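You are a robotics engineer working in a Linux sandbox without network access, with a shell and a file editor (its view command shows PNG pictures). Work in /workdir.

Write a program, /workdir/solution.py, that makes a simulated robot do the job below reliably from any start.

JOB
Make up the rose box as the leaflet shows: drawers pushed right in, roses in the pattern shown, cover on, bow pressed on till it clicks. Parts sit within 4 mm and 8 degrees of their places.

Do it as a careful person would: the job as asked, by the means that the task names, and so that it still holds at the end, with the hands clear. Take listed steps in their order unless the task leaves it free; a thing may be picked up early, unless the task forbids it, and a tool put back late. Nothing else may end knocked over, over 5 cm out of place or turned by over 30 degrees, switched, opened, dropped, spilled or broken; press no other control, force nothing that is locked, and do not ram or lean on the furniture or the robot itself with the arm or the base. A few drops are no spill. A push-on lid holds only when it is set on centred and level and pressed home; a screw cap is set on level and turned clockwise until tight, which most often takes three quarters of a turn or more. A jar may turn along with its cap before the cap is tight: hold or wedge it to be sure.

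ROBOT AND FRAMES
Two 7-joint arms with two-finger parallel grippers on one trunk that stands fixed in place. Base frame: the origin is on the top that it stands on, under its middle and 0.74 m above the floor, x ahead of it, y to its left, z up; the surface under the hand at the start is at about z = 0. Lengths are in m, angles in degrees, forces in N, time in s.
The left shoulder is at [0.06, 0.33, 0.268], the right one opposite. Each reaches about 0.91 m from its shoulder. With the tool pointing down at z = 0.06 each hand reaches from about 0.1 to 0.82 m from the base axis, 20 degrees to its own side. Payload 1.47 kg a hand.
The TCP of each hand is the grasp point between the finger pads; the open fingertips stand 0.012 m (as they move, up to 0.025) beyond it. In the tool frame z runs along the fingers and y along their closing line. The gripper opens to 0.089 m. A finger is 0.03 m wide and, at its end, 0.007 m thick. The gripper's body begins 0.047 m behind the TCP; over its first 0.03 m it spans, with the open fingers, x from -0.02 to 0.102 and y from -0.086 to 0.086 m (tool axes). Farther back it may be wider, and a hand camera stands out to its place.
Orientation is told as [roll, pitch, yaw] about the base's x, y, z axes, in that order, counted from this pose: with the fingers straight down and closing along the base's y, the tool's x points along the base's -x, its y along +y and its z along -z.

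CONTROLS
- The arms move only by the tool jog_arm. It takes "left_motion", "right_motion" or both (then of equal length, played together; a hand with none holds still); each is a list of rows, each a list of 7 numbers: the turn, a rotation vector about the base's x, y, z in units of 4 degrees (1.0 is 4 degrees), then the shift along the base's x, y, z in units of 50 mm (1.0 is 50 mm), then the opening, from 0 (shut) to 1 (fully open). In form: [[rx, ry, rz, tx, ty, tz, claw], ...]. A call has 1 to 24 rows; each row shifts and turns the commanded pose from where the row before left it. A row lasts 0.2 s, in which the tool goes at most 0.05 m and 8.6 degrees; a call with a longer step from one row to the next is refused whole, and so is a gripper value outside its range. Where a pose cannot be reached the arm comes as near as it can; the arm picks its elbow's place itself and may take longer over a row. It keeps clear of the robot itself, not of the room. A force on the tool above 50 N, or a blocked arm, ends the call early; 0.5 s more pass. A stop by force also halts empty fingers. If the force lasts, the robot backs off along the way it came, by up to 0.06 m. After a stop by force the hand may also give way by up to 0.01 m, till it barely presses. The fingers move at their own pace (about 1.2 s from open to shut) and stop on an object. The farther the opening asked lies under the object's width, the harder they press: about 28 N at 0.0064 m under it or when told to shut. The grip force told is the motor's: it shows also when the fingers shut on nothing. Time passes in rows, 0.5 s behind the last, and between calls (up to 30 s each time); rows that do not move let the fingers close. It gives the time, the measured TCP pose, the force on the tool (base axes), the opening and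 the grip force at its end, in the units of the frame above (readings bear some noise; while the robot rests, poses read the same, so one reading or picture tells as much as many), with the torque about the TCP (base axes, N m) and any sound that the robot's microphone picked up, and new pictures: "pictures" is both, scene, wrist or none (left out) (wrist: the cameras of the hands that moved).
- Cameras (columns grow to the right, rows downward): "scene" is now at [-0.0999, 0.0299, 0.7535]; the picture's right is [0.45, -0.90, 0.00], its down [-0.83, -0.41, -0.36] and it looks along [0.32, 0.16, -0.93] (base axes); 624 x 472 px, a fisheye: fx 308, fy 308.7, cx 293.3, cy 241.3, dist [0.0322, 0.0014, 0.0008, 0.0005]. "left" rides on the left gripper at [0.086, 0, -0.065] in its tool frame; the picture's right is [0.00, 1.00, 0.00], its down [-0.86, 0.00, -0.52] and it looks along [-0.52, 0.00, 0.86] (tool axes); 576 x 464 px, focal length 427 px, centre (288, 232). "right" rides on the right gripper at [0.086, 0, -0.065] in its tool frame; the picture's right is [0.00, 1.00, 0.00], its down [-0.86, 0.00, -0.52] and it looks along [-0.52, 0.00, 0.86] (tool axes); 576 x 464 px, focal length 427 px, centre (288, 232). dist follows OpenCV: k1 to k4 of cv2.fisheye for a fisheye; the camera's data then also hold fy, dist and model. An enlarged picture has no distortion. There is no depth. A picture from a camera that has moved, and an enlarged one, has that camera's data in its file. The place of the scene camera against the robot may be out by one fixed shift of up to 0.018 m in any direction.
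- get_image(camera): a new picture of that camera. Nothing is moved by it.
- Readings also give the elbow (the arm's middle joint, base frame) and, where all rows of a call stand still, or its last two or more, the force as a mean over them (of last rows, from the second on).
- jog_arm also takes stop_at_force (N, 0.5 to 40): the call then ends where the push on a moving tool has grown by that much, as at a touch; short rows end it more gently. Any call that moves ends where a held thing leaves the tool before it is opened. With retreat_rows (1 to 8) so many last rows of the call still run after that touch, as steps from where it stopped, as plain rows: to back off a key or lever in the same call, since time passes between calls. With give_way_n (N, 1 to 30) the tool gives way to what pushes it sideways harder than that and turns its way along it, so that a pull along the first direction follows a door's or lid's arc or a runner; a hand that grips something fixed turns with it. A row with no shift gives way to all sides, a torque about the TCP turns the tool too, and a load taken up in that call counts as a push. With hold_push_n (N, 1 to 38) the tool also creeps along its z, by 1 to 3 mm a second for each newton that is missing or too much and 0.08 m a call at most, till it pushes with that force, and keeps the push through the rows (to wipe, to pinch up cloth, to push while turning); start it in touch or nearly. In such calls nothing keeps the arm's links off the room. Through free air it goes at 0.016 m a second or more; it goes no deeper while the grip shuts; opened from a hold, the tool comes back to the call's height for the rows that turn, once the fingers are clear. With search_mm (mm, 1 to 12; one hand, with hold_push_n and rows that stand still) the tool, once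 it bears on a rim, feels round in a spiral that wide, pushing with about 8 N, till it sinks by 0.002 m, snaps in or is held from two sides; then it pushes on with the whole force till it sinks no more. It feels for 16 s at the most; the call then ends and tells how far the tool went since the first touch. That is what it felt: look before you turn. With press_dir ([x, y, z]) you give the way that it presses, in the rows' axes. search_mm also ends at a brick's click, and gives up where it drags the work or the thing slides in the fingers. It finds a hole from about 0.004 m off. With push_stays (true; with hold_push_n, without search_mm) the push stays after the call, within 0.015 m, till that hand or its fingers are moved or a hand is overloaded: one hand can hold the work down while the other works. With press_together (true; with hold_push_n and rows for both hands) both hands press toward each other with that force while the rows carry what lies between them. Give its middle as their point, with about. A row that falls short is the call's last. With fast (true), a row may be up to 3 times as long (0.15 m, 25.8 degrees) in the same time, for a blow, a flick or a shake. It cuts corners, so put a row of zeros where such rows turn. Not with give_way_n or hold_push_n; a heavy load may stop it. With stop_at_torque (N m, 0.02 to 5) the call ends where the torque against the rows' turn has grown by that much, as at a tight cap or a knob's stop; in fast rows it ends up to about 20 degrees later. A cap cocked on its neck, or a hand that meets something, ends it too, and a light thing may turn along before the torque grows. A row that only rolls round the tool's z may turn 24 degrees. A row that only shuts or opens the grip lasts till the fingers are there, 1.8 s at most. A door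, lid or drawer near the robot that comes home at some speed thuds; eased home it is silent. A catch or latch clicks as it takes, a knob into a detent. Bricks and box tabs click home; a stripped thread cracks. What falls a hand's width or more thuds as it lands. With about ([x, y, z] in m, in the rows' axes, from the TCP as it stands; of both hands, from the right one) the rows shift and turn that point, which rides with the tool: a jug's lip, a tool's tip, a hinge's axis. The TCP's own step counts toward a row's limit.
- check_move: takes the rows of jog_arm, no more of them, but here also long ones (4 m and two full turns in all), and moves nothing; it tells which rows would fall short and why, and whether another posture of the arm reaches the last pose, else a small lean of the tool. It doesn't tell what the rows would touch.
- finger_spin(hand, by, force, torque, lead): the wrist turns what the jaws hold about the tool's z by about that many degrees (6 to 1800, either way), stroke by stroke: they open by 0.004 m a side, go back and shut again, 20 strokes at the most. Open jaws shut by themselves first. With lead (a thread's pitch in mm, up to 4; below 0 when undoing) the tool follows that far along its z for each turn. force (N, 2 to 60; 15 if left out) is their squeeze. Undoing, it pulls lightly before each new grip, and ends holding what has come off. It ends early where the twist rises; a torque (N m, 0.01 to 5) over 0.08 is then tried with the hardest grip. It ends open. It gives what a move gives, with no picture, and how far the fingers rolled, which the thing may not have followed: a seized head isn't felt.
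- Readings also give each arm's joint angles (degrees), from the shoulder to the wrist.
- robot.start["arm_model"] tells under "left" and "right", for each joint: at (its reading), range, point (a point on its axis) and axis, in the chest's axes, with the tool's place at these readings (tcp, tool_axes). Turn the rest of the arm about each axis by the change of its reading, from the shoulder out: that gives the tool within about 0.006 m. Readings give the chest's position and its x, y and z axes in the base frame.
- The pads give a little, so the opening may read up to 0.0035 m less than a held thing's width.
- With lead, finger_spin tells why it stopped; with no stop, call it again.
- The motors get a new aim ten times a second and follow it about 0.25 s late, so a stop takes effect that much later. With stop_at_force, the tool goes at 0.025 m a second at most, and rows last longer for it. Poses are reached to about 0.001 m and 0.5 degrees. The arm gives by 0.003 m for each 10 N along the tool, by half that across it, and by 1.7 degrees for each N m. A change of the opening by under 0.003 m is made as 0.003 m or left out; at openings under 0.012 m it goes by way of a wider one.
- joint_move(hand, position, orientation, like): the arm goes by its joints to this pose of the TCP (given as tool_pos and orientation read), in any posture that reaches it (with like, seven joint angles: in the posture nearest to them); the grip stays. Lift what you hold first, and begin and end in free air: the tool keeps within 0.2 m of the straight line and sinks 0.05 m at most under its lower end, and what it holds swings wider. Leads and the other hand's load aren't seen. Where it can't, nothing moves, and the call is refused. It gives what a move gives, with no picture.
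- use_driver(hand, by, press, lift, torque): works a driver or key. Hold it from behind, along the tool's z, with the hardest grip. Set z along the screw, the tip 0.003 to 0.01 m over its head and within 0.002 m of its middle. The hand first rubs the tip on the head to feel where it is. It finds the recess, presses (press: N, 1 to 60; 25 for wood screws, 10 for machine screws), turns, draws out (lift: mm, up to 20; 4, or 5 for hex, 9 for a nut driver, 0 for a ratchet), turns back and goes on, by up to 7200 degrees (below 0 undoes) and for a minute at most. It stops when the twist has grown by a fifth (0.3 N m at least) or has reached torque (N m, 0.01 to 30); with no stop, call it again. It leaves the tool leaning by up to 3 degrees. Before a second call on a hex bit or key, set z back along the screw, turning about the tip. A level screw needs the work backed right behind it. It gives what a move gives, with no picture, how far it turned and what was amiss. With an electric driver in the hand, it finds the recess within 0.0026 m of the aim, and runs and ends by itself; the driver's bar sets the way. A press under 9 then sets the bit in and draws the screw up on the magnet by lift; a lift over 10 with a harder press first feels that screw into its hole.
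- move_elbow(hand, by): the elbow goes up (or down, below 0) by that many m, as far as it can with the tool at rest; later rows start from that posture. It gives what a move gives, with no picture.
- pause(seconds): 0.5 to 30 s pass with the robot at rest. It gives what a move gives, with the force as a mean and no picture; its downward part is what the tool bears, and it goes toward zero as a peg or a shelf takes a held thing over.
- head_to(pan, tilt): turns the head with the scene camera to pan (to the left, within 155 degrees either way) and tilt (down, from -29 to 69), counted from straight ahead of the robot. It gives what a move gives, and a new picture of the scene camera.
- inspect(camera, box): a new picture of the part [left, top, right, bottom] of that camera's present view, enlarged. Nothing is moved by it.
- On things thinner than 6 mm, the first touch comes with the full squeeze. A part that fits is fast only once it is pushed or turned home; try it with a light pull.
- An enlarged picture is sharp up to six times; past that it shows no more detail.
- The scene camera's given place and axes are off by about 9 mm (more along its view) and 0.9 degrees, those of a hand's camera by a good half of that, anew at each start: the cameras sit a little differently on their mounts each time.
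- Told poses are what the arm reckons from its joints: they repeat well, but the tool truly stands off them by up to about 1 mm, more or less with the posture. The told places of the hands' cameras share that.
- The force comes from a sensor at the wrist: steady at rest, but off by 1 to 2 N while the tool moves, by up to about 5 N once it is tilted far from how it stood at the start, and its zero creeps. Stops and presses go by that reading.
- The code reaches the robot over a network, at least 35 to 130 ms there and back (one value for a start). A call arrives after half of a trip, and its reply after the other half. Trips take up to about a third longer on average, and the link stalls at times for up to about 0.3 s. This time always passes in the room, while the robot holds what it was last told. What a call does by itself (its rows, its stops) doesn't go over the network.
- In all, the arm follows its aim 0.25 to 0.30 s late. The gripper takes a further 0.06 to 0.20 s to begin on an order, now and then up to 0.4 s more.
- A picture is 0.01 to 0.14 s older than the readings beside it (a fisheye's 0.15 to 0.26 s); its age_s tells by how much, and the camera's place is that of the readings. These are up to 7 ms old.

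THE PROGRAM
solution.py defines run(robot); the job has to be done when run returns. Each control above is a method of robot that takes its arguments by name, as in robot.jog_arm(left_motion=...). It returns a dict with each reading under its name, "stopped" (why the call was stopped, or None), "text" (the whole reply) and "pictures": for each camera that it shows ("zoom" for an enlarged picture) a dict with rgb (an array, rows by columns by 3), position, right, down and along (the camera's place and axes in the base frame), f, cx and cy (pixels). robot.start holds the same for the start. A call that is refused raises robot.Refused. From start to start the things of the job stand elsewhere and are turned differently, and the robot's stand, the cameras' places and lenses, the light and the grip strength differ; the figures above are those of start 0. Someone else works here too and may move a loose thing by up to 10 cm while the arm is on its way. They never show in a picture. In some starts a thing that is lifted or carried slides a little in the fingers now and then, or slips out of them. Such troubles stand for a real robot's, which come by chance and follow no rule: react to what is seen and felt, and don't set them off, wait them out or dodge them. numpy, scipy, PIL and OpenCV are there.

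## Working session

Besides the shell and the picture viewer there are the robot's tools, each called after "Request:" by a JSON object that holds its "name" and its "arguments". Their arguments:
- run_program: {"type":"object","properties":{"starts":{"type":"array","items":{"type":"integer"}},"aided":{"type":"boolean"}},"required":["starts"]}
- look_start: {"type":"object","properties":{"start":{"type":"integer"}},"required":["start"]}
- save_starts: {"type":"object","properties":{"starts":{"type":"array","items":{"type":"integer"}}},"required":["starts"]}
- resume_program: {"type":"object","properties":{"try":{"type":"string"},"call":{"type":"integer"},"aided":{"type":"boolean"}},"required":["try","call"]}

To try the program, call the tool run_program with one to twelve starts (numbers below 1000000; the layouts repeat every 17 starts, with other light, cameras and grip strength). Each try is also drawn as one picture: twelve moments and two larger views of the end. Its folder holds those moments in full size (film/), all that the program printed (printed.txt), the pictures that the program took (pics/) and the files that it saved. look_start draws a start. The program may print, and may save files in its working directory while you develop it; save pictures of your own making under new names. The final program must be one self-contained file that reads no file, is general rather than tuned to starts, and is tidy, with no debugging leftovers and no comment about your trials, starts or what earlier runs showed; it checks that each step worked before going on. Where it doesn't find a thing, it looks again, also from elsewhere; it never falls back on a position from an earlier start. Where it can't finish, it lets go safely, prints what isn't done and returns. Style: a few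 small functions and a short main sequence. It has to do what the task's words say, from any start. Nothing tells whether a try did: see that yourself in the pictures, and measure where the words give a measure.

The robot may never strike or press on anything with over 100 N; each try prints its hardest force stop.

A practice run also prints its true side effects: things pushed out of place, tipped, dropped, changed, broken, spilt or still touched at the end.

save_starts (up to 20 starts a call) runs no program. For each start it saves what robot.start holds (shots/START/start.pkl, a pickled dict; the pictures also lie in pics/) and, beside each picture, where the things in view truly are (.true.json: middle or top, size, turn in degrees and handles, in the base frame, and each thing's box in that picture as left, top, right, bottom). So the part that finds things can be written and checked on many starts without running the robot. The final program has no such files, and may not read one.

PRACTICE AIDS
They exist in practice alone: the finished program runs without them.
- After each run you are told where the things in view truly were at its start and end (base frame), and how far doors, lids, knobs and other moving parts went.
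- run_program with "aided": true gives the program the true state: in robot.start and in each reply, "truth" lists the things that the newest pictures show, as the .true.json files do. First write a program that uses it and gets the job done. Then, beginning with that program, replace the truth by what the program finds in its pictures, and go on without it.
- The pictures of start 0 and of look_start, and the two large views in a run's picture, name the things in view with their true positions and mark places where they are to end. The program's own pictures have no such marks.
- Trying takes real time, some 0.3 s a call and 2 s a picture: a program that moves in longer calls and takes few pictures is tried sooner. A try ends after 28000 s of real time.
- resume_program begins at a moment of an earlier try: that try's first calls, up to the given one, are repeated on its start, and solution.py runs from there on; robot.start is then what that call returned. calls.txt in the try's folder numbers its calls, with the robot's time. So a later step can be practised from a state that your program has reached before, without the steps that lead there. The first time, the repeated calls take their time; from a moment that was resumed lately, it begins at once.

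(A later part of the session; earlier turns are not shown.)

```bash
cd /workdir && wc -l src/*.py dev/*.py && cat src/00_head.py src/10_geometry.py src/15_camera.py
```

```text
    44 src/00_head.py
   146 src/10_geometry.py
   138 src/15_camera.py
   282 src/16_things.py
    77 src/17_table.py
   244 src/20_arm.py
   219 src/30_survey.py
     9 dev/build.py
    45 dev/cal0.py
    23 dev/col.py
    17 dev/data.py
    22 dev/e1.py
     9 dev/e2.py
    26 dev/e3.py
    31 dev/e4.py
    30 dev/e5.py
    42 dev/e6.py
    38 dev/e7.py
    29 dev/e8.py
    26 dev/e9.py
    93 dev/harness.py
    45 dev/k.py
    18 dev/kin0.py
    46 dev/kin1.py
    37 dev/lay.py
     6 dev/lm.py
    23 dev/meas0.py
    16 dev/mock.py
    13 dev/mont.py
    24 dev/ortho.py
    28 dev/ov.py
    58 dev/s1.py
     9 dev/t.py
    27 dev/v1.py
    35 dev/v2.py
     8 dev/v3.py
    23 dev/v4.py
    17 dev/v5.py
    16 dev/v6.py
    15 dev/v7.py
    22 dev/v8.py
   102 dev/xlib.py
  2178 total
"""Make up the rose box: drawers in, roses in the leaflet's pattern, cover on, bow clicked on.

Lengths are in metres and angles in degrees. A thing's yaw turns its own axes about the base's z;
the box has its long side along its own x and its drawer slots toward its own -y.
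"""
from copy import copy
from dataclasses import dataclass, field, replace
from functools import lru_cache
from itertools import islice, product

import cv2
import numpy as np
from scipy import ndimage, optimize
from scipy.spatial.transform import Rotation

# The leaflet's pattern from above, back row first, with the drawers toward the viewer.
PATTERN = [["red", "white", "purple", "red"],
           ["white", "purple", "red", "white"],
           ["purple", "red", "white", "purple"]]

# The parts.
BOX_HALF, FOAM_HALF, RIM_Z, FOAM_Z = np.array([0.106, 0.081]), np.array([0.102, 0.077]), 0.064, 0.074
HOLES = np.array([[x, y, FOAM_Z] for y in (0.05, 0, -0.05) for x in (-0.075, -0.025, 0.025, 0.075)])
SLOTS_X = (-0.05, 0.05)
DRAWER_HALF, DRAWER_Z, KNOB = np.array([0.028, 0.05]), 0.029, 0.013
HEAD_RADIUS, HEAD_TO_TOP, HEAD_TO_TIP = 0.02, 0.0165, 0.046
COVER_Z, PEG_Z, BOW_RADIUS, BOW_Z = 0.0535, 0.074, 0.036, 0.03
RACK_HALF, RACK_Z, STEM = np.array([0.08, 0.109]), 0.034, 0.027

# The robot.
SHOULDER = {"left": np.array([0.06, 0.33, 0.268]), "right": np.array([0.06, -0.33, 0.268])}
JOINT_SIGN = {"left": np.array([-1, 1, -1, 1, -1, 1, -1]), "right": np.ones(7)}
JOINT_RANGE = np.array([[-160, -110, -110, 3, -160, -88, -170], [160, 112, 110, 177, 160, 170, 170]])
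UPPER_ARM, FOREARM = np.array([0.0525, 0, 0.293]), np.array([-0.0775, 0, 0.3425])
WRIST = np.array([-0.076, 0, 0.2468])
CAMERA_PLACE, CAMERA_TILT = np.array([0.086, 0, -0.065]), 31.0
FULL_GAP = 0.0888
WORST_COST = 12.0  # moves that cost more are not made
UP = np.array([0, 0, 1.0])
MIDDLE = np.array([0.33, 0.18, 0])  # of the part of the table that is searched


class Trouble(Exception):
    """A step did not work out."""


# ---------------------------------------------------------------- geometry

def norm(v):
    return np.linalg.norm(v, axis=-1)


def unit(v):
    return v / np.maximum(norm(v), 1e-12)[..., None]


def wrap(angle, period=360):
    return (angle + period / 2) % period - period / 2


def heading(v):
    return np.degrees(np.arctan2(v[1], v[0]))


def at_height(point, z):
    return np.array([point[0], point[1], z])


def turn(axes, *angles):
    """Rotation matrices from Euler angles, each a number or an array."""
    angles = np.stack(np.broadcast_arrays(*angles), -1)
    matrices = Rotation.from_euler(axes, angles.reshape(-1, len(axes)), degrees=True).as_matrix()
    return matrices.reshape(angles.shape[:-1] + (3, 3))


def tool_axes(yaw, lean=0.0):
    """Fingers down, camera opposite to yaw; a positive lean moves the hand's body toward yaw."""
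    return turn("ZY", yaw, lean) @ np.diag([-1.0, 1, -1])


def lattice(half, step):
    """Points that fill a rectangle round the origin, its edges included."""
    xs, ys = (np.linspace(-h, h, int(np.ceil(2 * h / step)) + 1) for h in half)
    return np.array([[x, y, 0] for x in xs for y in ys])


def forward(side, joints):
    """Elbow, wrist, TCP and tool axes for rows of joint angles."""
    q = np.atleast_2d(joints) * JOINT_SIGN[side]
    upper = turn("ZYZ", *q[:, :3].T)
    fore = upper @ turn("Y", q[:, 3])
    last = fore @ turn("ZY", *q[:, 4:6].T)
    elbow = SHOULDER[side] + upper @ UPPER_ARM
    wrist = elbow + fore @ FOREARM
    return elbow, wrist, wrist + last @ WRIST, last @ turn("Z", q[:, 6] + 180)


def inverse(side, pos, axes):
    """Rows of joint angles that reach a pose: closed form, for each of many angles of the last joint."""
    roll = np.repeat(np.arange(-170, 171, 2.0), 2)
    last = axes @ turn("Z", 180 - roll)
    span = pos - last @ WRIST - SHOULDER[side]
    bend = (norm(span) ** 2 - norm(UPPER_ARM) ** 2 - norm(FOREARM) ** 2) / (2 * norm(UPPER_ARM) * norm(FOREARM))
    elbow = np.degrees(np.arccos(bend.clip(-1, 1)) + np.arctan2(*UPPER_ARM[::2]) - np.arctan2(*FOREARM[::2]))
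    slant = np.degrees(np.arctan2(*(UPPER_ARM + turn("Y", elbow) @ FOREARM).T[::2]))
    along, hinge = unit(span), last[:, :, 1]
    share = (along * hinge).sum(1)
    across = hinge - share[:, None] * along
    cos = -share / np.tan(np.radians(elbow - slant)) / np.maximum(norm(across), 1e-9)
    sin = np.resize([1, -1], len(roll)) * np.sqrt((1 - cos ** 2).clip(0))
    inward = unit(cos[:, None] * unit(across) + sin[:, None] * np.cross(along, unit(across)))
    upper = np.stack([inward, np.cross(along, inward), along], -1) @ turn("Y", -slant)
    rest = (upper @ turn("Y", elbow)).transpose(0, 2, 1) @ last
    q = np.degrees([np.arctan2(upper[:, 1, 2], upper[:, 0, 2]), np.arccos(upper[:, 2, 2].clip(-1, 1)),
                    np.arctan2(upper[:, 2, 1], -upper[:, 2, 0]), np.radians(elbow),
                    np.arctan2(-rest[:, 0, 1], rest[:, 1, 1]), np.arctan2(-rest[:, 2, 0], rest[:, 2, 2]),
                    np.radians(roll)]).T[(abs(bend) < 1) & (abs(cos) < 1)]
    q = wrap(np.r_[q, q * [1, -1, 1, 1, 1, 1, 1] + [180, 0, 180, 0, 0, 0, 0]] * JOINT_SIGN[side])
    return q[((q > JOINT_RANGE[0]) & (q < JOINT_RANGE[1])).all(1)]


def finger_reach(gap):
    """How far the fingertips stand beyond the TCP."""
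    return np.sqrt(0.055 ** 2 - (gap / 2 - 0.009) ** 2) - 0.03


@lru_cache
def hand_balls(gap):
    """The hand as balls (x, y, z, radius) in its tool axes."""
    tip = finger_reach(gap)
    balls = [(0, 0, -0.068, 0.021), (-0.038, 0, -0.1, 0.024), (0.06, 0, -0.11, 0.012),
             (0, 0, -0.175, 0.044), (0, 0, -0.25, 0.055)]
    for s in (-1, 1):
        balls += [(x, s * (gap / 2 + 0.003), tip - 0.003, 0.003) for x in (-0.012, 0, 0.012)]
        balls += [(x, s * (gap / 2 + 0.006), tip - 0.022, 0.006) for x in (-0.009, 0.009)]
        balls += [(0, s * (gap / 2 + 0.012), tip - 0.048, 0.015), (0, s * (gap / 2 + 0.03), -0.055, 0.017),
                  (0, s * 0.03, -0.068, 0.021), (0, s * 0.018, -0.115, 0.038), (0.092, s * 0.008, -0.085, 0.02)]
    return np.array(balls)


def placed(balls, pos, axes):
    """Balls given in tool axes, in the base frame (for one pose or for rows of poses)."""
    centres = np.expand_dims(pos, -2) + balls[:, :3] @ np.swapaxes(axes, -1, -2)
    return np.concatenate([centres, np.broadcast_to(balls[:, 3:], centres.shape[:-1] + (1,))], -1)


def arm_balls(side, joints):
    """Upper arm (first three), forearm and wrist as balls, for rows of joint angles."""
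    elbow, wrist = forward(side, joints)[:2]
    shoulder = np.broadcast_to(SHOULDER[side], elbow.shape)
    chain = [(shoulder, 0.075), ((shoulder + elbow) / 2, 0.07), (elbow, 0.085),
             (0.65 * elbow + 0.35 * wrist, 0.06), (0.3 * elbow + 0.7 * wrist, 0.055), (wrist, 0.07)]
    return np.stack([np.c_[centre, np.full(len(elbow), radius)] for centre, radius in chain], 1)


def ball_gaps(a, b):
    """Least distance between two sets of balls (the leading axes broadcast)."""
    a, b = a[..., :, None, :], b[..., None, :, :]
    return (norm(a[..., :3] - b[..., :3]) - a[..., 3] - b[..., 3]).min((-1, -2))


@dataclass(eq=False)
class Block:
    """A solid: a cuboid with half sizes, grown by a radius."""
    centre: np.ndarray
    half: tuple
    axes: np.ndarray = field(default_factory=lambda: np.eye(3))
    radius: float = 0.0

    def distance(self, points):
        out = abs((points - self.centre) @ self.axes) - self.half
        return norm(out.clip(0)) + out.max(-1).clip(None, 0) - self.radius

    def corners(self):
        """Balls whose hull is the solid's part above the table."""
        points = self.centre + np.array(list(product((-1, 1), repeat=3))) * self.half @ self.axes.T
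        return np.c_[points[:, :2], points[:, 2].clip(0), np.full(8, self.radius)]


def clearance(balls, solids):
    """Distance of each ball to the nearest of the solids."""
    gaps = [solid.distance(balls[..., :3]) for solid in solids]
    return np.min(gaps + [np.ones(balls.shape[:-1])], axis=0) - balls[..., 3]


STAND = [Block(np.array([0, 0, 0.4]), (0.015, 0.015, 0.4), radius=0.015),
         Block(np.array([0, 0, 0]), (0, 0, 0), radius=0.058),
         Block(np.array([0.035, 0, 0.07]), (0.05, 0.03, 0.03))]
STAND += [Block(at_height(shoulder, z), (0, 0, z), radius=radius)
          for shoulder in SHOULDER.values() for z, radius in ((0, 0.068), (0.13, 0.056))]


# ---------------------------------------------------------------- pictures

def ramp(value, none, full):
    return ((value - none) / (full - none)).clip(0, 1)


def texture(light):
    """How much fine detail there is round each pixel."""
    level = np.log(light + 0.04)
    detail = cv2.GaussianBlur(abs(level - cv2.GaussianBlur(level, (0, 0), 2)), (0, 0), 1.5)
    return cv2.erode(cv2.dilate(detail, np.ones((3, 3))), np.ones((9, 9)))


# How much a pixel looks like something, from its log red/green (a), log blue/green (b) and lightness.
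CHANNELS = {
    "light": lambda a, b, light: light,
    "red": lambda a, b, light: ramp(a - abs(b), 0.35, 0.6),
    "purple": lambda a, b, light: ramp(b, 0.2, 0.4) * ramp(a, 0, 0.1) * ramp(light, 0.6, 0.45),
    "white": lambda a, b, light: (ramp(np.hypot(a, 0.7 * b), 0.26, 0.17) * ramp(light, 0.85, 0.6)
                                  * ramp(light, 0.05, 0.09) * ramp(texture(light), 0.006, 0.014)),
    "green": lambda a, b, light: ramp(-a - b, 0.45, 0.65) * ramp(-a, 0.1, 0.2),
    "foam": lambda a, b, light: ramp(-a - 0.5 * b, 0.05, 0.17) * ramp(light, 0.8, 0.6),
    "yellow": lambda a, b, light: ramp(-b, 0.5, 0.75) * ramp(a, -0.1, 0),
    "pink": lambda a, b, light: ramp(a, 0.12, 0.22) * ramp(b, 0, 0.08) * ramp(a - b, 0, 0.08) * ramp(light, 0.2, 0.3),
    "lilac": lambda a, b, light: ramp(b - a, 0, 0.08) * ramp(b, 0.1, 0.2) * ramp(light, 0.2, 0.3) * ramp(a, 0, 0.05),
    "peg": lambda a, b, light: ramp(abs(a - 0.44), 0.2, 0.1) * ramp(abs(b - 0.15), 0.15, 0.08) * ramp(light, 0.3, 0.4),
    "copper": lambda a, b, light: ramp(a - b, 0, 0.4),
    "brown": lambda a, b, light: ramp(a - b, 0.3, 0.45) * ramp(-b, 0.12, 0.22),
    "wall": lambda a, b, light: ramp(a - b, 0.1, 0.22),
    "ink": lambda a, b, light: ramp(light, 0.8, 0.55),
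    "other": lambda a, b, light: np.maximum(ramp(texture(light), 0.01, 0.03), ramp(light, 0.45, 0.35)),
}


def square(middle, count, step):
    """A level grid of points round the middle: rows go along x, columns along y."""
    offsets = np.arange(-count, count + 1) * step
    return middle + np.stack(np.broadcast_arrays(offsets[:, None], offsets[None], 0.0), -1)


class Camera:
    """A camera with what has been learnt of it: how it sits on its mount, and its colour cast."""

    def __init__(self):
        self.mount = np.zeros(7)  # turn (radians) and shift in its own axes, share of focal length
        self.casts = []

    def white(self, rgb):
        """The table's colour in a picture: the bright part of it, with the cast of the first pictures."""
        pixels = rgb[::6, ::6].reshape(-1, 3)
        low, high = np.percentile(pixels[:, 1], [72, 94])
        bright = np.median(pixels[(pixels[:, 1] >= low) & (pixels[:, 1] <= high)], axis=0)
        self.casts.append(bright)
        usual = np.median(self.casts[:9], axis=0)
        return usual * max(bright[1] / usual[1], 0.85)


class View:
    """A picture, and the way between its pixels and the base frame."""

    def __init__(self, camera, picture):
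        self.camera, self.picture = camera, picture
        rgb = cv2.GaussianBlur(np.asarray(picture["rgb"], np.float32), (0, 0), 0.8)
        rgb /= camera.white(rgb)
        red, green, blue = np.log(rgb + 0.04).transpose(2, 0, 1)
        self.colour = red - green, blue - green, rgb.mean(2)
        self.channels = {"seen": (np.asarray(picture["rgb"]).max(2) > 0).astype(np.float32)}
        self.channels["seen"] = cv2.morphologyEx(self.channels["seen"], cv2.MORPH_CLOSE, np.ones((9, 9)))
        self.centre = np.array([picture["cx"], picture["cy"]])
        self.told_axes = np.array([picture["right"], picture["down"], picture["along"]], float).T

    eye = property(lambda self: self.picture["position"] + self.told_axes @ self.camera.mount[3:6])
    axes = property(lambda self: self.told_axes @ Rotation.from_rotvec(self.camera.mount[:3]).as_matrix())
    focal = property(lambda self: self.picture["f"] * (1 + self.camera.mount[6]))

    def pixels(self, points):
        local = (points - self.eye) @ self.axes
        return self.centre + self.focal * local[..., :2] / local[..., 2:].clip(1e-3)

    def rays(self, pixels):
        flat = (np.asarray(pixels, float) - self.centre) / self.focal
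        return unit(np.concatenate([flat, np.ones_like(flat[..., :1])], -1) @ self.axes.T)

    def onto(self, points, z):
        """Where the points appear on a level plane."""
        return self.eye + (points - self.eye) * (z - self.eye[2]) / (points - self.eye)[..., 2:]

    def channel(self, name):
        if name not in self.channels:
            self.channels[name] = CHANNELS[name](*self.colour).astype(np.float32)
        return self.channels[name]

    def sample(self, name, points):
        """A channel's values at a grid of points."""
        border = cv2.BORDER_CONSTANT if name == "seen" else cv2.BORDER_REPLICATE
        where = self.pixels(points).clip(-9, 9999).astype(np.float32)
        return cv2.remap(self.channel(name), where, None, cv2.INTER_LINEAR, borderMode=border)

    def outline(self, points):
        return cv2.convexHull(self.pixels(points).clip(-9999, 9999).astype(np.int32))

    def shows(self, point, radius):
        """Whether the picture holds all of a level disc."""
        return self.sample("seen", square(point, 4, radius / 4)).mean() > 0.9

    def hide(self, balls):
        """Marks what lies behind the hull of some balls as not seen."""
        balls = balls[(balls[:, :3] - self.eye) @ self.axes[:, 2] > balls[:, 3]]
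        if len(balls):
            rim = turn("Z", np.arange(0, 360, 30))[:, :, 0] @ self.axes.T
            points = balls[:, None, :3] + (1.15 * balls[:, None, 3:] + 0.002) * rim
            cv2.fillConvexPoly(self.channels["seen"], self.outline(points.reshape(-1, 3)), 0)

    def without(self, things, margin):
        """The same view with some things marked as not seen."""
        view = copy(self)
        view.channels = {**self.channels, "seen": self.channels["seen"].copy()}
        for thing in things:
            view.hide(np.concatenate([solid.corners() for solid in thing.solids()]) + [0, 0, 0, margin])
        return view


def flatten(pictures, step=0.0015):
    """Joins pictures that were taken from one place into one that looks straight down on the table."""
    grid = square(np.array([0.38, 0.22, 0]), int(0.82 / step), step)
    grid = grid[abs(grid[:, 0, 0] - 0.4) < 0.47]
    rgb, nearest = np.zeros(grid.shape, np.uint8), np.ones(grid.shape[:2])
    for picture in pictures:
        view = View(Camera(), picture)
        pixels = view.pixels(grid).astype(np.float32)
        off = abs(2 * pixels / picture["rgb"].shape[1::-1] - 1).max(-1) + 0.01
        rgb[off < nearest] = cv2.remap(picture["rgb"], pixels, None, cv2.INTER_LINEAR)[off < nearest]
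        nearest = np.minimum(nearest, off)
    row, column = (view.eye - grid[0, 0])[:2] / step
    return dict(rgb=rgb, position=view.eye, right=(0, 1, 0), down=(1, 0, 0), along=(0, 0, -1),
                f=view.eye[2] / step, cx=column, cy=row)
```

```bash
cd /workdir && cat src/16_things.py src/17_table.py
```

```text
# ---------------------------------------------------------------- things

def disc(x, y, *rings):
    """Points on level circles, each given as (radius, z)."""
    circle = turn("Z", np.arange(0, 360, 15))[:, :, 0]
    return np.concatenate([radius * circle + [x, y, z] for radius, z in rings])


def slab(x, y, half, *heights):
    return np.array([[x + sx * half[0], y + sy * half[1], z] for sx in (-1, 1) for sy in (-1, 1) for z in heights])


def rose_shape(colour):
    return [("green", disc(0, 0, (0.002, -HEAD_TO_TIP), (0.0033, -0.044), (0.0033, -0.019))),
            ("green", disc(0, 0, (0.005, -0.02), (0.012, -0.016), (0.0152, -0.011))),
            (colour, disc(0, 0, (0.0155, -0.011), (0.0198, -0.001), (0.0195, 0.008), (0.012, HEAD_TO_TOP)))]


COLOURS = ("red", "white", "purple")
SHEET = turn("Y", 30.5) @ np.array([[0, 0, 1], [0, 1, 0], [1, 0, 0]])  # from (up the leaflet, to its left, 0)

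# What each kind looks like: convex parts in its own axes, each with the channel that shows it.
SHAPES = {
    "box": [("foam", slab(0, 0, FOAM_HALF, RIM_Z, FOAM_Z))],
    "drawer": [("pink", disc(0, -0.0222, (0.018, 0.025))), ("lilac", disc(0, 0.0222, (0.018, 0.025)))],
    "cover": [("copper", slab(s * 0.1033, 0, (0.0016, 0.08), COVER_Z)) for s in (-1, 1)]
             + [("copper", slab(0, s * 0.0783, (0.105, 0.0016), COVER_Z)) for s in (-1, 1)],
    "peg": [("peg", disc(0, 0, (0.0062, PEG_Z - 0.003), (0.0062, PEG_Z - 0.001)))],
    "bow": [("yellow", disc(0, 0, (BOW_RADIUS, 0.001), (BOW_RADIUS - 0.002, 0.01)))],
    "rack": [("brown", slab(0, 0, RACK_HALF, 0, RACK_Z))],
    "leaflet": [("ink", part @ SHEET.T) for part in (
        slab(0.0425, -0.101, (0.0315, 0.041), 0), disc(0.048, 0.098, (0.036, 0)), disc(0.126, 0.147, (0.03, 0)),
        disc(0.125, 0.048, (0.028, 0)), slab(0.116, -0.052, (0.026, 0.049), 0))],
    **{colour: rose_shape(colour) for colour in COLOURS},
}

# What room each kind takes: blocks in its own axes, each as (middle, half sizes, radius).
BODIES = {
    "box": [((0, 0, 0), (*BOX_HALF, FOAM_Z), 0)],
    "drawer": [((0, 0, 0), (*DRAWER_HALF, DRAWER_Z), 0), ((0, -0.056, 0.015), (0, 0, 0), 0.007)],
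    "cover": [((0, 0, 0), (*BOX_HALF, COVER_Z), 0), ((0, 0, 0.06), (0, 0, 0.007), 0.007)],
    "bow": [((0, 0, 0), (0.022, 0.022, 0), 0.013), ((0, 0, 0), (0, 0, 0.018), 0.012)],
    "rack": [((0, 0, 0), (*RACK_HALF, RACK_Z), 0)],
    **dict.fromkeys(COLOURS, [((0, 0, 0), (0, 0, 0), HEAD_RADIUS), ((0, 0, -0.03), (0, 0, 0.012), 0.0035)]),
}

# How well a match must score in a close picture to count as the thing.
LEAST_SCORE = {"rack": 0.25, "cover": 0.2, "drawer": 0.35, "bow": 0.35, "red": 0.5, "purple": 0.5, "white": 0.42}


@dataclass(eq=False)
class Thing:
    """Something on the table. Its place is the middle of its foot, or of its head for a rose."""
    kind: str
    pos: np.ndarray
    axes: np.ndarray = field(default_factory=lambda: np.eye(3))
    score: float = 0.0
    roses: dict = field(default_factory=dict)  # of the box: the colour in each filled hole
    drawers: set = field(default_factory=set)  # of the box: the slots that are filled

    yaw = property(lambda self: heading(self.axes[:, 0]))
    tilt = property(lambda self: np.degrees(np.arccos(self.axes[2, 2].clip(-1, 1))))
    is_rose = property(lambda self: self.kind in COLOURS)

    def place(self, points):
        return self.pos + np.asarray(points) @ self.axes.T

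    def local(self, points):
        return (points - self.pos) @ self.axes

    def turned(self, angle):
        return replace(self, axes=turn("Z", angle) @ self.axes)

    def moved(self, shift):
        return replace(self, pos=self.pos + shift)

    def carried(self, pos, axes):
        """The thing, given in the axes of a pose, in the base frame."""
        return replace(self, pos=pos + axes @ self.pos, axes=axes @ self.axes)

    def seen_from(self, pos, axes):
        """The thing in the axes of a pose."""
        return self.carried(-pos @ axes, axes.T)

    def seat(self, hole, colour):
        """A rose as it stands in one of the box's holes."""
        return Thing(colour, self.place(HOLES[hole] + (HEAD_TO_TIP - STEM) * UP), self.axes)

    def parts(self):
        heads = [(None, self.seat(*rose).parts()[-1][1]) for rose in self.roses.items()]
        return [(channel, self.place(points)) for channel, points in SHAPES[self.kind]] + heads

    def solids(self):
        if self.kind == "leaflet":
            return [Block(self.place(SHEET @ [0.148, 0, 0]), (0.15, 0.207, 0.002), self.axes @ SHEET)]
        heads = [self.seat(*rose).solids()[0] for rose in self.roses.items()]
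        return [Block(self.place(middle), half, self.axes, radius) for middle, half, radius in BODIES[self.kind]] + heads

    def balls(self):
        """The thing itself as balls, kept off the level it stands on."""
        if self.is_rose:
            return placed(np.array([[0, 0, 0, HEAD_RADIUS - 0.003], [0, 0, -0.035, 0.003]]), self.pos, self.axes)
        (_, half, radius), *others = BODIES[self.kind]
        plan = lattice(np.add(half[:2], radius) - 0.008, 0.025)
        levels = [np.c_[plan + z * UP, np.full(len(plan), 0.008)] for z in np.arange(0.016, max(half[2], 0.02), 0.027)]
        return placed(np.vstack(levels + [[*middle, radius] for middle, _, radius in others if middle[2]]),
                      self.pos, self.axes)


# ---------------------------------------------------------------- finding things in pictures

def edges(image):
    """Positive just inside the bright parts of an image, negative just outside."""
    return -cv2.Laplacian(cv2.GaussianBlur(image, (0, 0), 1.5), cv2.CV_32F)


def draw(view, thing, z, count, step):
    """How a thing would look on a level grid round it, for each of its channels."""
    images = {channel: np.zeros((2 * (2 * count + 1),) * 2, np.uint8) for channel, _ in SHAPES[thing.kind]}
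    toward = view.eye - thing.pos
    for channel, points in sorted(thing.parts(), key=lambda part: (part[0] is None, part[1].mean(0) @ toward)):
        cells = 2 * ((view.onto(points, z) - thing.pos)[:, 1::-1] / step + count) + 0.5
        hull = cv2.convexHull(np.round(16 * cells).astype(np.int32))
        for name, image in images.items():
            cv2.fillConvexPoly(image, hull, 255 * (name == channel), cv2.LINE_8, 4)
    return {name: cv2.resize(image / np.float32(255), None, fx=0.5, fy=0.5, interpolation=cv2.INTER_AREA)
            for name, image in images.items()}


def search(views, guesses, reach, step, count=1):
    """Slides the guesses for a thing over the views by up to reach, and gives the best matches.

    The guesses share their x and y. A match scores 1 if all its outline is there.
    """
    first = guesses[0]
    points = np.concatenate([points for guess in guesses for _, points in guess.parts()])
    z, span = points[:, 2].mean(), int(reach / step) + 1
    size = int(max(abs(view.onto(points, z) - first.pos)[:, :2].max() for view in views) / step) + 6
    grid = square(at_height(first.pos, z), span + size, step)
    seen = [cv2.erode(view.sample("seen", grid), np.ones((5, 5))) for view in views]
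    maps = [{name: edges(view.sample(name, grid)) * mask for name, _ in SHAPES[first.kind]}
            for view, mask in zip(views, seen)]
    scores, weights = np.zeros((len(guesses), 2 * span + 1, 2 * span + 1), np.float32), np.zeros(len(guesses))
    for (i, guess), (view, shown) in product(enumerate(guesses), zip(views, maps)):
        for name, image in draw(view, guess, z, size, step).items():
            scores[i] += cv2.matchTemplate(shown[name], image, cv2.TM_CCORR)
            weights[i] += (edges(image) * image).sum()
    shifts = square(np.zeros(3), span, step)
    scores /= np.sqrt(weights * weights.mean())[:, None, None].astype(np.float32)
    best, matches = scores.max(0), []
    for _ in range(count):
        row, column = np.array(np.unravel_index(best[1:-1, 1:-1].argmax(), (2 * span - 1,) * 2)) + 1
        i = scores[:, row, column].argmax()
        between = [np.clip((high - low) / max(2 * (2 * middle - low - high), 1e-6), -0.5, 0.5) for low, middle, high in
                   (scores[i, row - 1:row + 2, column], scores[i, row, column - 1:column + 2])]
        matches.append(replace(guesses[i].moved(shifts[row, column] + step * np.r_[between, 0]),
                               score=float(scores[i, row, column] * np.sqrt(weights.mean() / weights[i]))))
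        best[norm(shifts - shifts[row, column]) < 0.03] = -1
    return matches


def find(view, thing, reach, yaws, count=1):
    """The best matches for a thing, at any of the yaws and anywhere within reach."""
    return search([view], [thing.turned(yaw) for yaw in yaws], reach, 0.003, count)


def refine(views, thing, reach=0.025):
    """A thing's place and yaw, from a guess that is within a few degrees."""
    spread = np.arange(-6, 7) * {"bow": 0, "peg": 0, "drawer": 3}.get(thing.kind, 1)
    rough = search(views, [thing.turned(angle) for angle in np.unique(spread)], reach, 0.002)[0]
    fine = search(views, [rough.turned(angle) for angle in np.unique(spread / 5)], 0.004, 0.0008)[0]
    return replace(fine, score=rough.score)


def rose_poses(colour, place, floor, step=20):
    """A rose that stands at a place, with its stem in the floor if that is raised, and tipped ones."""
    tipped = [(tilt, way) for tilt in (80, 135) for way in range(0, 360, step)] + [(180, 0)]
    return [Thing(colour, at_height(place, max(floor - STEM, 0) + HEAD_TO_TIP))] + [
        Thing(colour, at_height(place, floor + 0.019), turn("ZY", way, tilt)) for tilt, way in tipped]


def refine_rose(views, rose, floor):
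    """A rose's colour, place and tilt, from a guess at its place; floor(place) is the height under it."""
    rose = search(views, rose_poses(rose.kind, rose.pos, floor(rose.pos)), 0.028, 0.002)[0]
    shares = {colour: np.mean([view.sample(colour, square(rose.pos, 4, 0.004)) for view in views])
              for colour in ("red", "purple")}
    colour = max(shares, key=shares.get) if max(shares.values()) > 0.15 else "white"
    rough = search(views, rose_poses(colour, rose.pos, floor(rose.pos)), 0.015, 0.002)[0]
    nods = [0] if rough.tilt < 1 else np.arange(-2, 3) * (12 if rough.tilt > 100 else 0)
    turns = [0] if rough.tilt < 1 else np.arange(-3, 4) * (4 if rough.tilt < 170 else 26)
    guesses = [replace(rough, axes=turn("Z", angle) @ rough.axes @ turn("Y", nod))
               for angle, nod in product(turns, np.unique(nods))]
    return replace(search(views, guesses, 0.005, 0.0013)[0], score=rough.score)


def find_holes(view, box):
    """The holes of the foam that show empty, as {number: place}."""
    found = {}
    for number, hole in enumerate(box.place(HOLES)):
        grid = square(hole - 0.0015 * UP, 44, 0.0005)
        light = view.sample("light", grid)
        foam = view.sample("foam", grid) * view.sample("seen", grid) > 0.5
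        if foam.mean() < 0.25 or number in box.roses:
            continue
        labels, count = ndimage.label(light < 0.55 * np.median(light[foam]))
        for blob in (labels == label for label in range(1, count + 1)):
            if not 130 < blob.sum() < 480:
                continue
            middle = grid[blob].mean(0)
            away = norm(grid - middle)
            ring = (away > 0.0065) & (away < 0.008)
            if norm(middle - hole) < 0.014 and away[blob].max() < 0.0068 and foam[ring].mean() > 0.7:
                found[number] = middle
    return found


def fit_to_holes(box, holes):
    """The box moved onto its holes as found; they set its yaw too where they lie far enough apart."""
    model, found = box.place(HOLES[list(holes)]), np.array(list(holes.values()))
    a, b = (points[:, 0] - points[:, 0].mean() + 1j * (points[:, 1] - points[:, 1].mean()) for points in (model, found))
    box = box.turned(np.angle((b * a.conj()).sum(), deg=True) if abs(a).max() > 0.04 else 0)
    return box.moved(at_height((found - box.place(HOLES[list(holes)])).mean(0), 0))


def fit_mount(camera, misses, extras=0):
    """Sets a camera's mount, and gives some extra unknowns, so that misses(extras) in pixels are least."""
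    def errors(x):
        camera.mount = x[:7]
        return np.r_[np.ravel(misses(x[7:])), 0.4 * x[:7] / np.repeat([0.01, 0.005, 0.006], [3, 3, 1])]

    x = optimize.least_squares(errors, np.r_[camera.mount, np.zeros(extras)], loss="soft_l1", x_scale=0.01).x
    camera.mount = x[:7]
    return x[7:]


def calibrate(camera, sightings, box):
    """Makes a hand camera's sightings (view, hole numbers, pixels) of the box agree; gives the box."""
    def posed(x):
        return box.moved(at_height(x, 0)).turned(np.degrees(x[2]))

    return posed(fit_mount(camera, lambda x: np.concatenate(
        [view.pixels(posed(x).place(HOLES[numbers] - 0.0015 * UP)) - pixels for view, numbers, pixels in sightings]), 3))


def align(view, things):
    """Makes the scene camera show things at the places where the hands' cameras have found them."""
    pairs = [(thing, search([view], [thing], 0.035, 0.002)[0]) for thing in things]
    pairs = [(thing.pos, view.pixels(match.pos)) for thing, match in pairs if match.score > 0.3]
    fit_mount(view.camera, lambda _: [view.pixels(place) - pixel for place, pixel in pairs])


def slot_evidence(view, box):
    """Above 0 if the box's front shows dark slots, below 0 if it shows a plain wall, else 0."""
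    def light(x, half):
        patch = box.place([[[x + u, -BOX_HALF[1], z] for u in np.linspace(-half, half, 9)] for z in (0.026, 0.03, 0.033)])
        return np.median(view.sample("light", patch)) if view.sample("seen", patch).mean() > 0.7 else np.nan

    if unit(view.eye - box.place([0, -BOX_HALF[1], 0.03])) @ -box.axes[:, 1] < 0.24:
        return 0.0
    return float(np.nan_to_num(0.82 - np.mean([light(x, 0.022) for x in SLOTS_X]) / light(0, 0.014)).clip(-0.3, 0.3))


def find_stem_tip(view, rose):
    """The end of a held rose's stem, taken to lie a stem's length from the head; None if it doesn't show."""
    ahead = rose.place([0, 0, -0.034])
    ray = unit(ahead - view.eye)
    along = unit(np.cross(np.cross(ray, -rose.axes[:, 2]), ray))
    cells = square(np.zeros(3), 70, 0.0004)
    grid = ahead + cells[..., :1] * along + cells[..., 1:2] * np.cross(ray, along)
    green = cv2.morphologyEx(np.uint8(view.sample("green", grid) > 0.4), cv2.MORPH_OPEN, np.ones((4, 4)))
    labels, count = ndimage.label(green)
    sizes = np.bincount(labels[:, 45:96].ravel(), minlength=count + 1)[1:]
    if not count or sizes.max() < 60:
        return None
    stem = grid[labels == sizes.argmax() + 1]
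    lengths = stem @ along
    ray = unit(stem[lengths > lengths.max() - 0.003].mean(0) - view.eye)
    near = (rose.pos - view.eye) @ ray
    square_miss = norm(rose.pos - view.eye) ** 2 - near ** 2
    return view.eye + ray * (near + np.sqrt(max((HEAD_TO_TIP - 0.001) ** 2 - square_miss, 0)))


# ---------------------------------------------------------------- the table

class Table:
    """What is known of the table: the job's things, the walls, and where anything else stands."""
    CELL = 0.005

    def __init__(self):
        self.things, self.walls = [], []
        self.reserved = []  # room that has to stay free, as things
        self.grid = square(np.array([0.38, 0.22, 0]), 164, self.CELL)
        self.forget_clutter()

    box = property(lambda self: next(iter(self.all("box")), None))

    def all(self, *kinds):
        return [thing for thing in self.things if thing.kind in kinds]

    def update(self, old, new):
        self.things[self.things.index(old)] = new
        return new

    def solids(self, ignore=()):
        return STAND + self.walls + [solid for thing in self.things if thing not in ignore for solid in thing.solids()]

    def floor(self, point):
        """The height of what a thing at this place would lie on."""
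        tops = [0.0]
        for thing in self.all("box", "rack", "cover"):
            half = BODIES[thing.kind][0][1]
            if (abs(thing.local(point)[:2]) < np.add(half[:2], 0.005)).all():
                tops.append(thing.pos[2] + half[2])
        return max(tops)

    def find_walls(self, view):
        """A wall stands where the table's colour gives way to the wall's, behind or to a side."""
        self.walls = []
        wall = view.sample("wall", self.grid)
        xs, ys = self.grid[:, 0, 0], self.grid[0, :, 1]
        beside = wall[(xs > 0.4) & (xs < 0.7)].T
        for strips, places, way in ((wall, xs, (1, 0, 0)), (beside, ys, (0, 1, 0)), (beside[::-1], -ys[::-1], (0, -1, 0))):
            rises = ndimage.correlate1d(strips, np.repeat([-1, 1], 6) / 6, axis=0)
            rise = np.sort(rises, axis=1)[:, -40:].mean(1) * (places > (0.62 if way[0] else 0.42))
            if rise.max() > 0.45:
                self.walls.append(Block((places[rise.argmax()] + 1.99) * np.array(way), (2, 2, 2)))

    def forget_clutter(self):
        self.known, self.clutter = np.zeros((2, *self.grid.shape[:2]), bool)
        self.to_clutter = self.to_unknown = np.ones(self.known.shape)

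    def map_clutter(self, view):
        """Notes what the view shows on the table besides the job's things, where that is not yet known."""
        view = view.without(self.things, 0.014)
        fresh = (view.sample("seen", self.grid) > 0.99) & ~self.known
        marks = (view.sample("other", self.grid) > 0.5) & (clearance(np.insert(self.grid, 3, 0.02, -1), self.walls) > 0)
        self.known |= fresh
        self.clutter |= ndimage.binary_opening(ndimage.binary_closing(marks & fresh, np.ones((3, 3))), np.ones((3, 3)))
        for thing in self.things:
            self.known |= clearance(np.insert(self.grid + thing.pos[2] * UP, 3, 0.018, -1), thing.solids()) < 0
        self.to_clutter = ndimage.distance_transform_edt(~self.clutter) * self.CELL
        self.to_unknown = ndimage.distance_transform_edt(self.known & (self.grid[..., 0] > -0.03)) * self.CELL

    def room(self, balls, distances):
        cells = np.moveaxis((balls[..., :2] - self.grid[0, 0, :2]) / self.CELL, -1, 0)
        return ndimage.map_coordinates(distances, cells, order=1, mode="nearest") - balls[..., 3]

    def clutter_cost(self, balls):
        """A cost for coming low over other things, whose height is not known."""
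        depth = (0.005 - self.room(balls, self.to_clutter)).clip(0)
        return min(6.0, 60 * (depth * ramp(balls[:, 2] - balls[:, 3], 0.15, 0.06)).sum())

    def free_room(self, balls, ignore=()):
        """How much bare table there is round each of some rows of balls."""
        solids = self.solids(ignore) + [solid for thing in self.reserved for solid in thing.solids()]
        return np.min([clearance(balls, solids), self.room(balls, self.to_clutter),
                       self.room(balls, self.to_unknown) + 0.01], axis=(0, -1))
```

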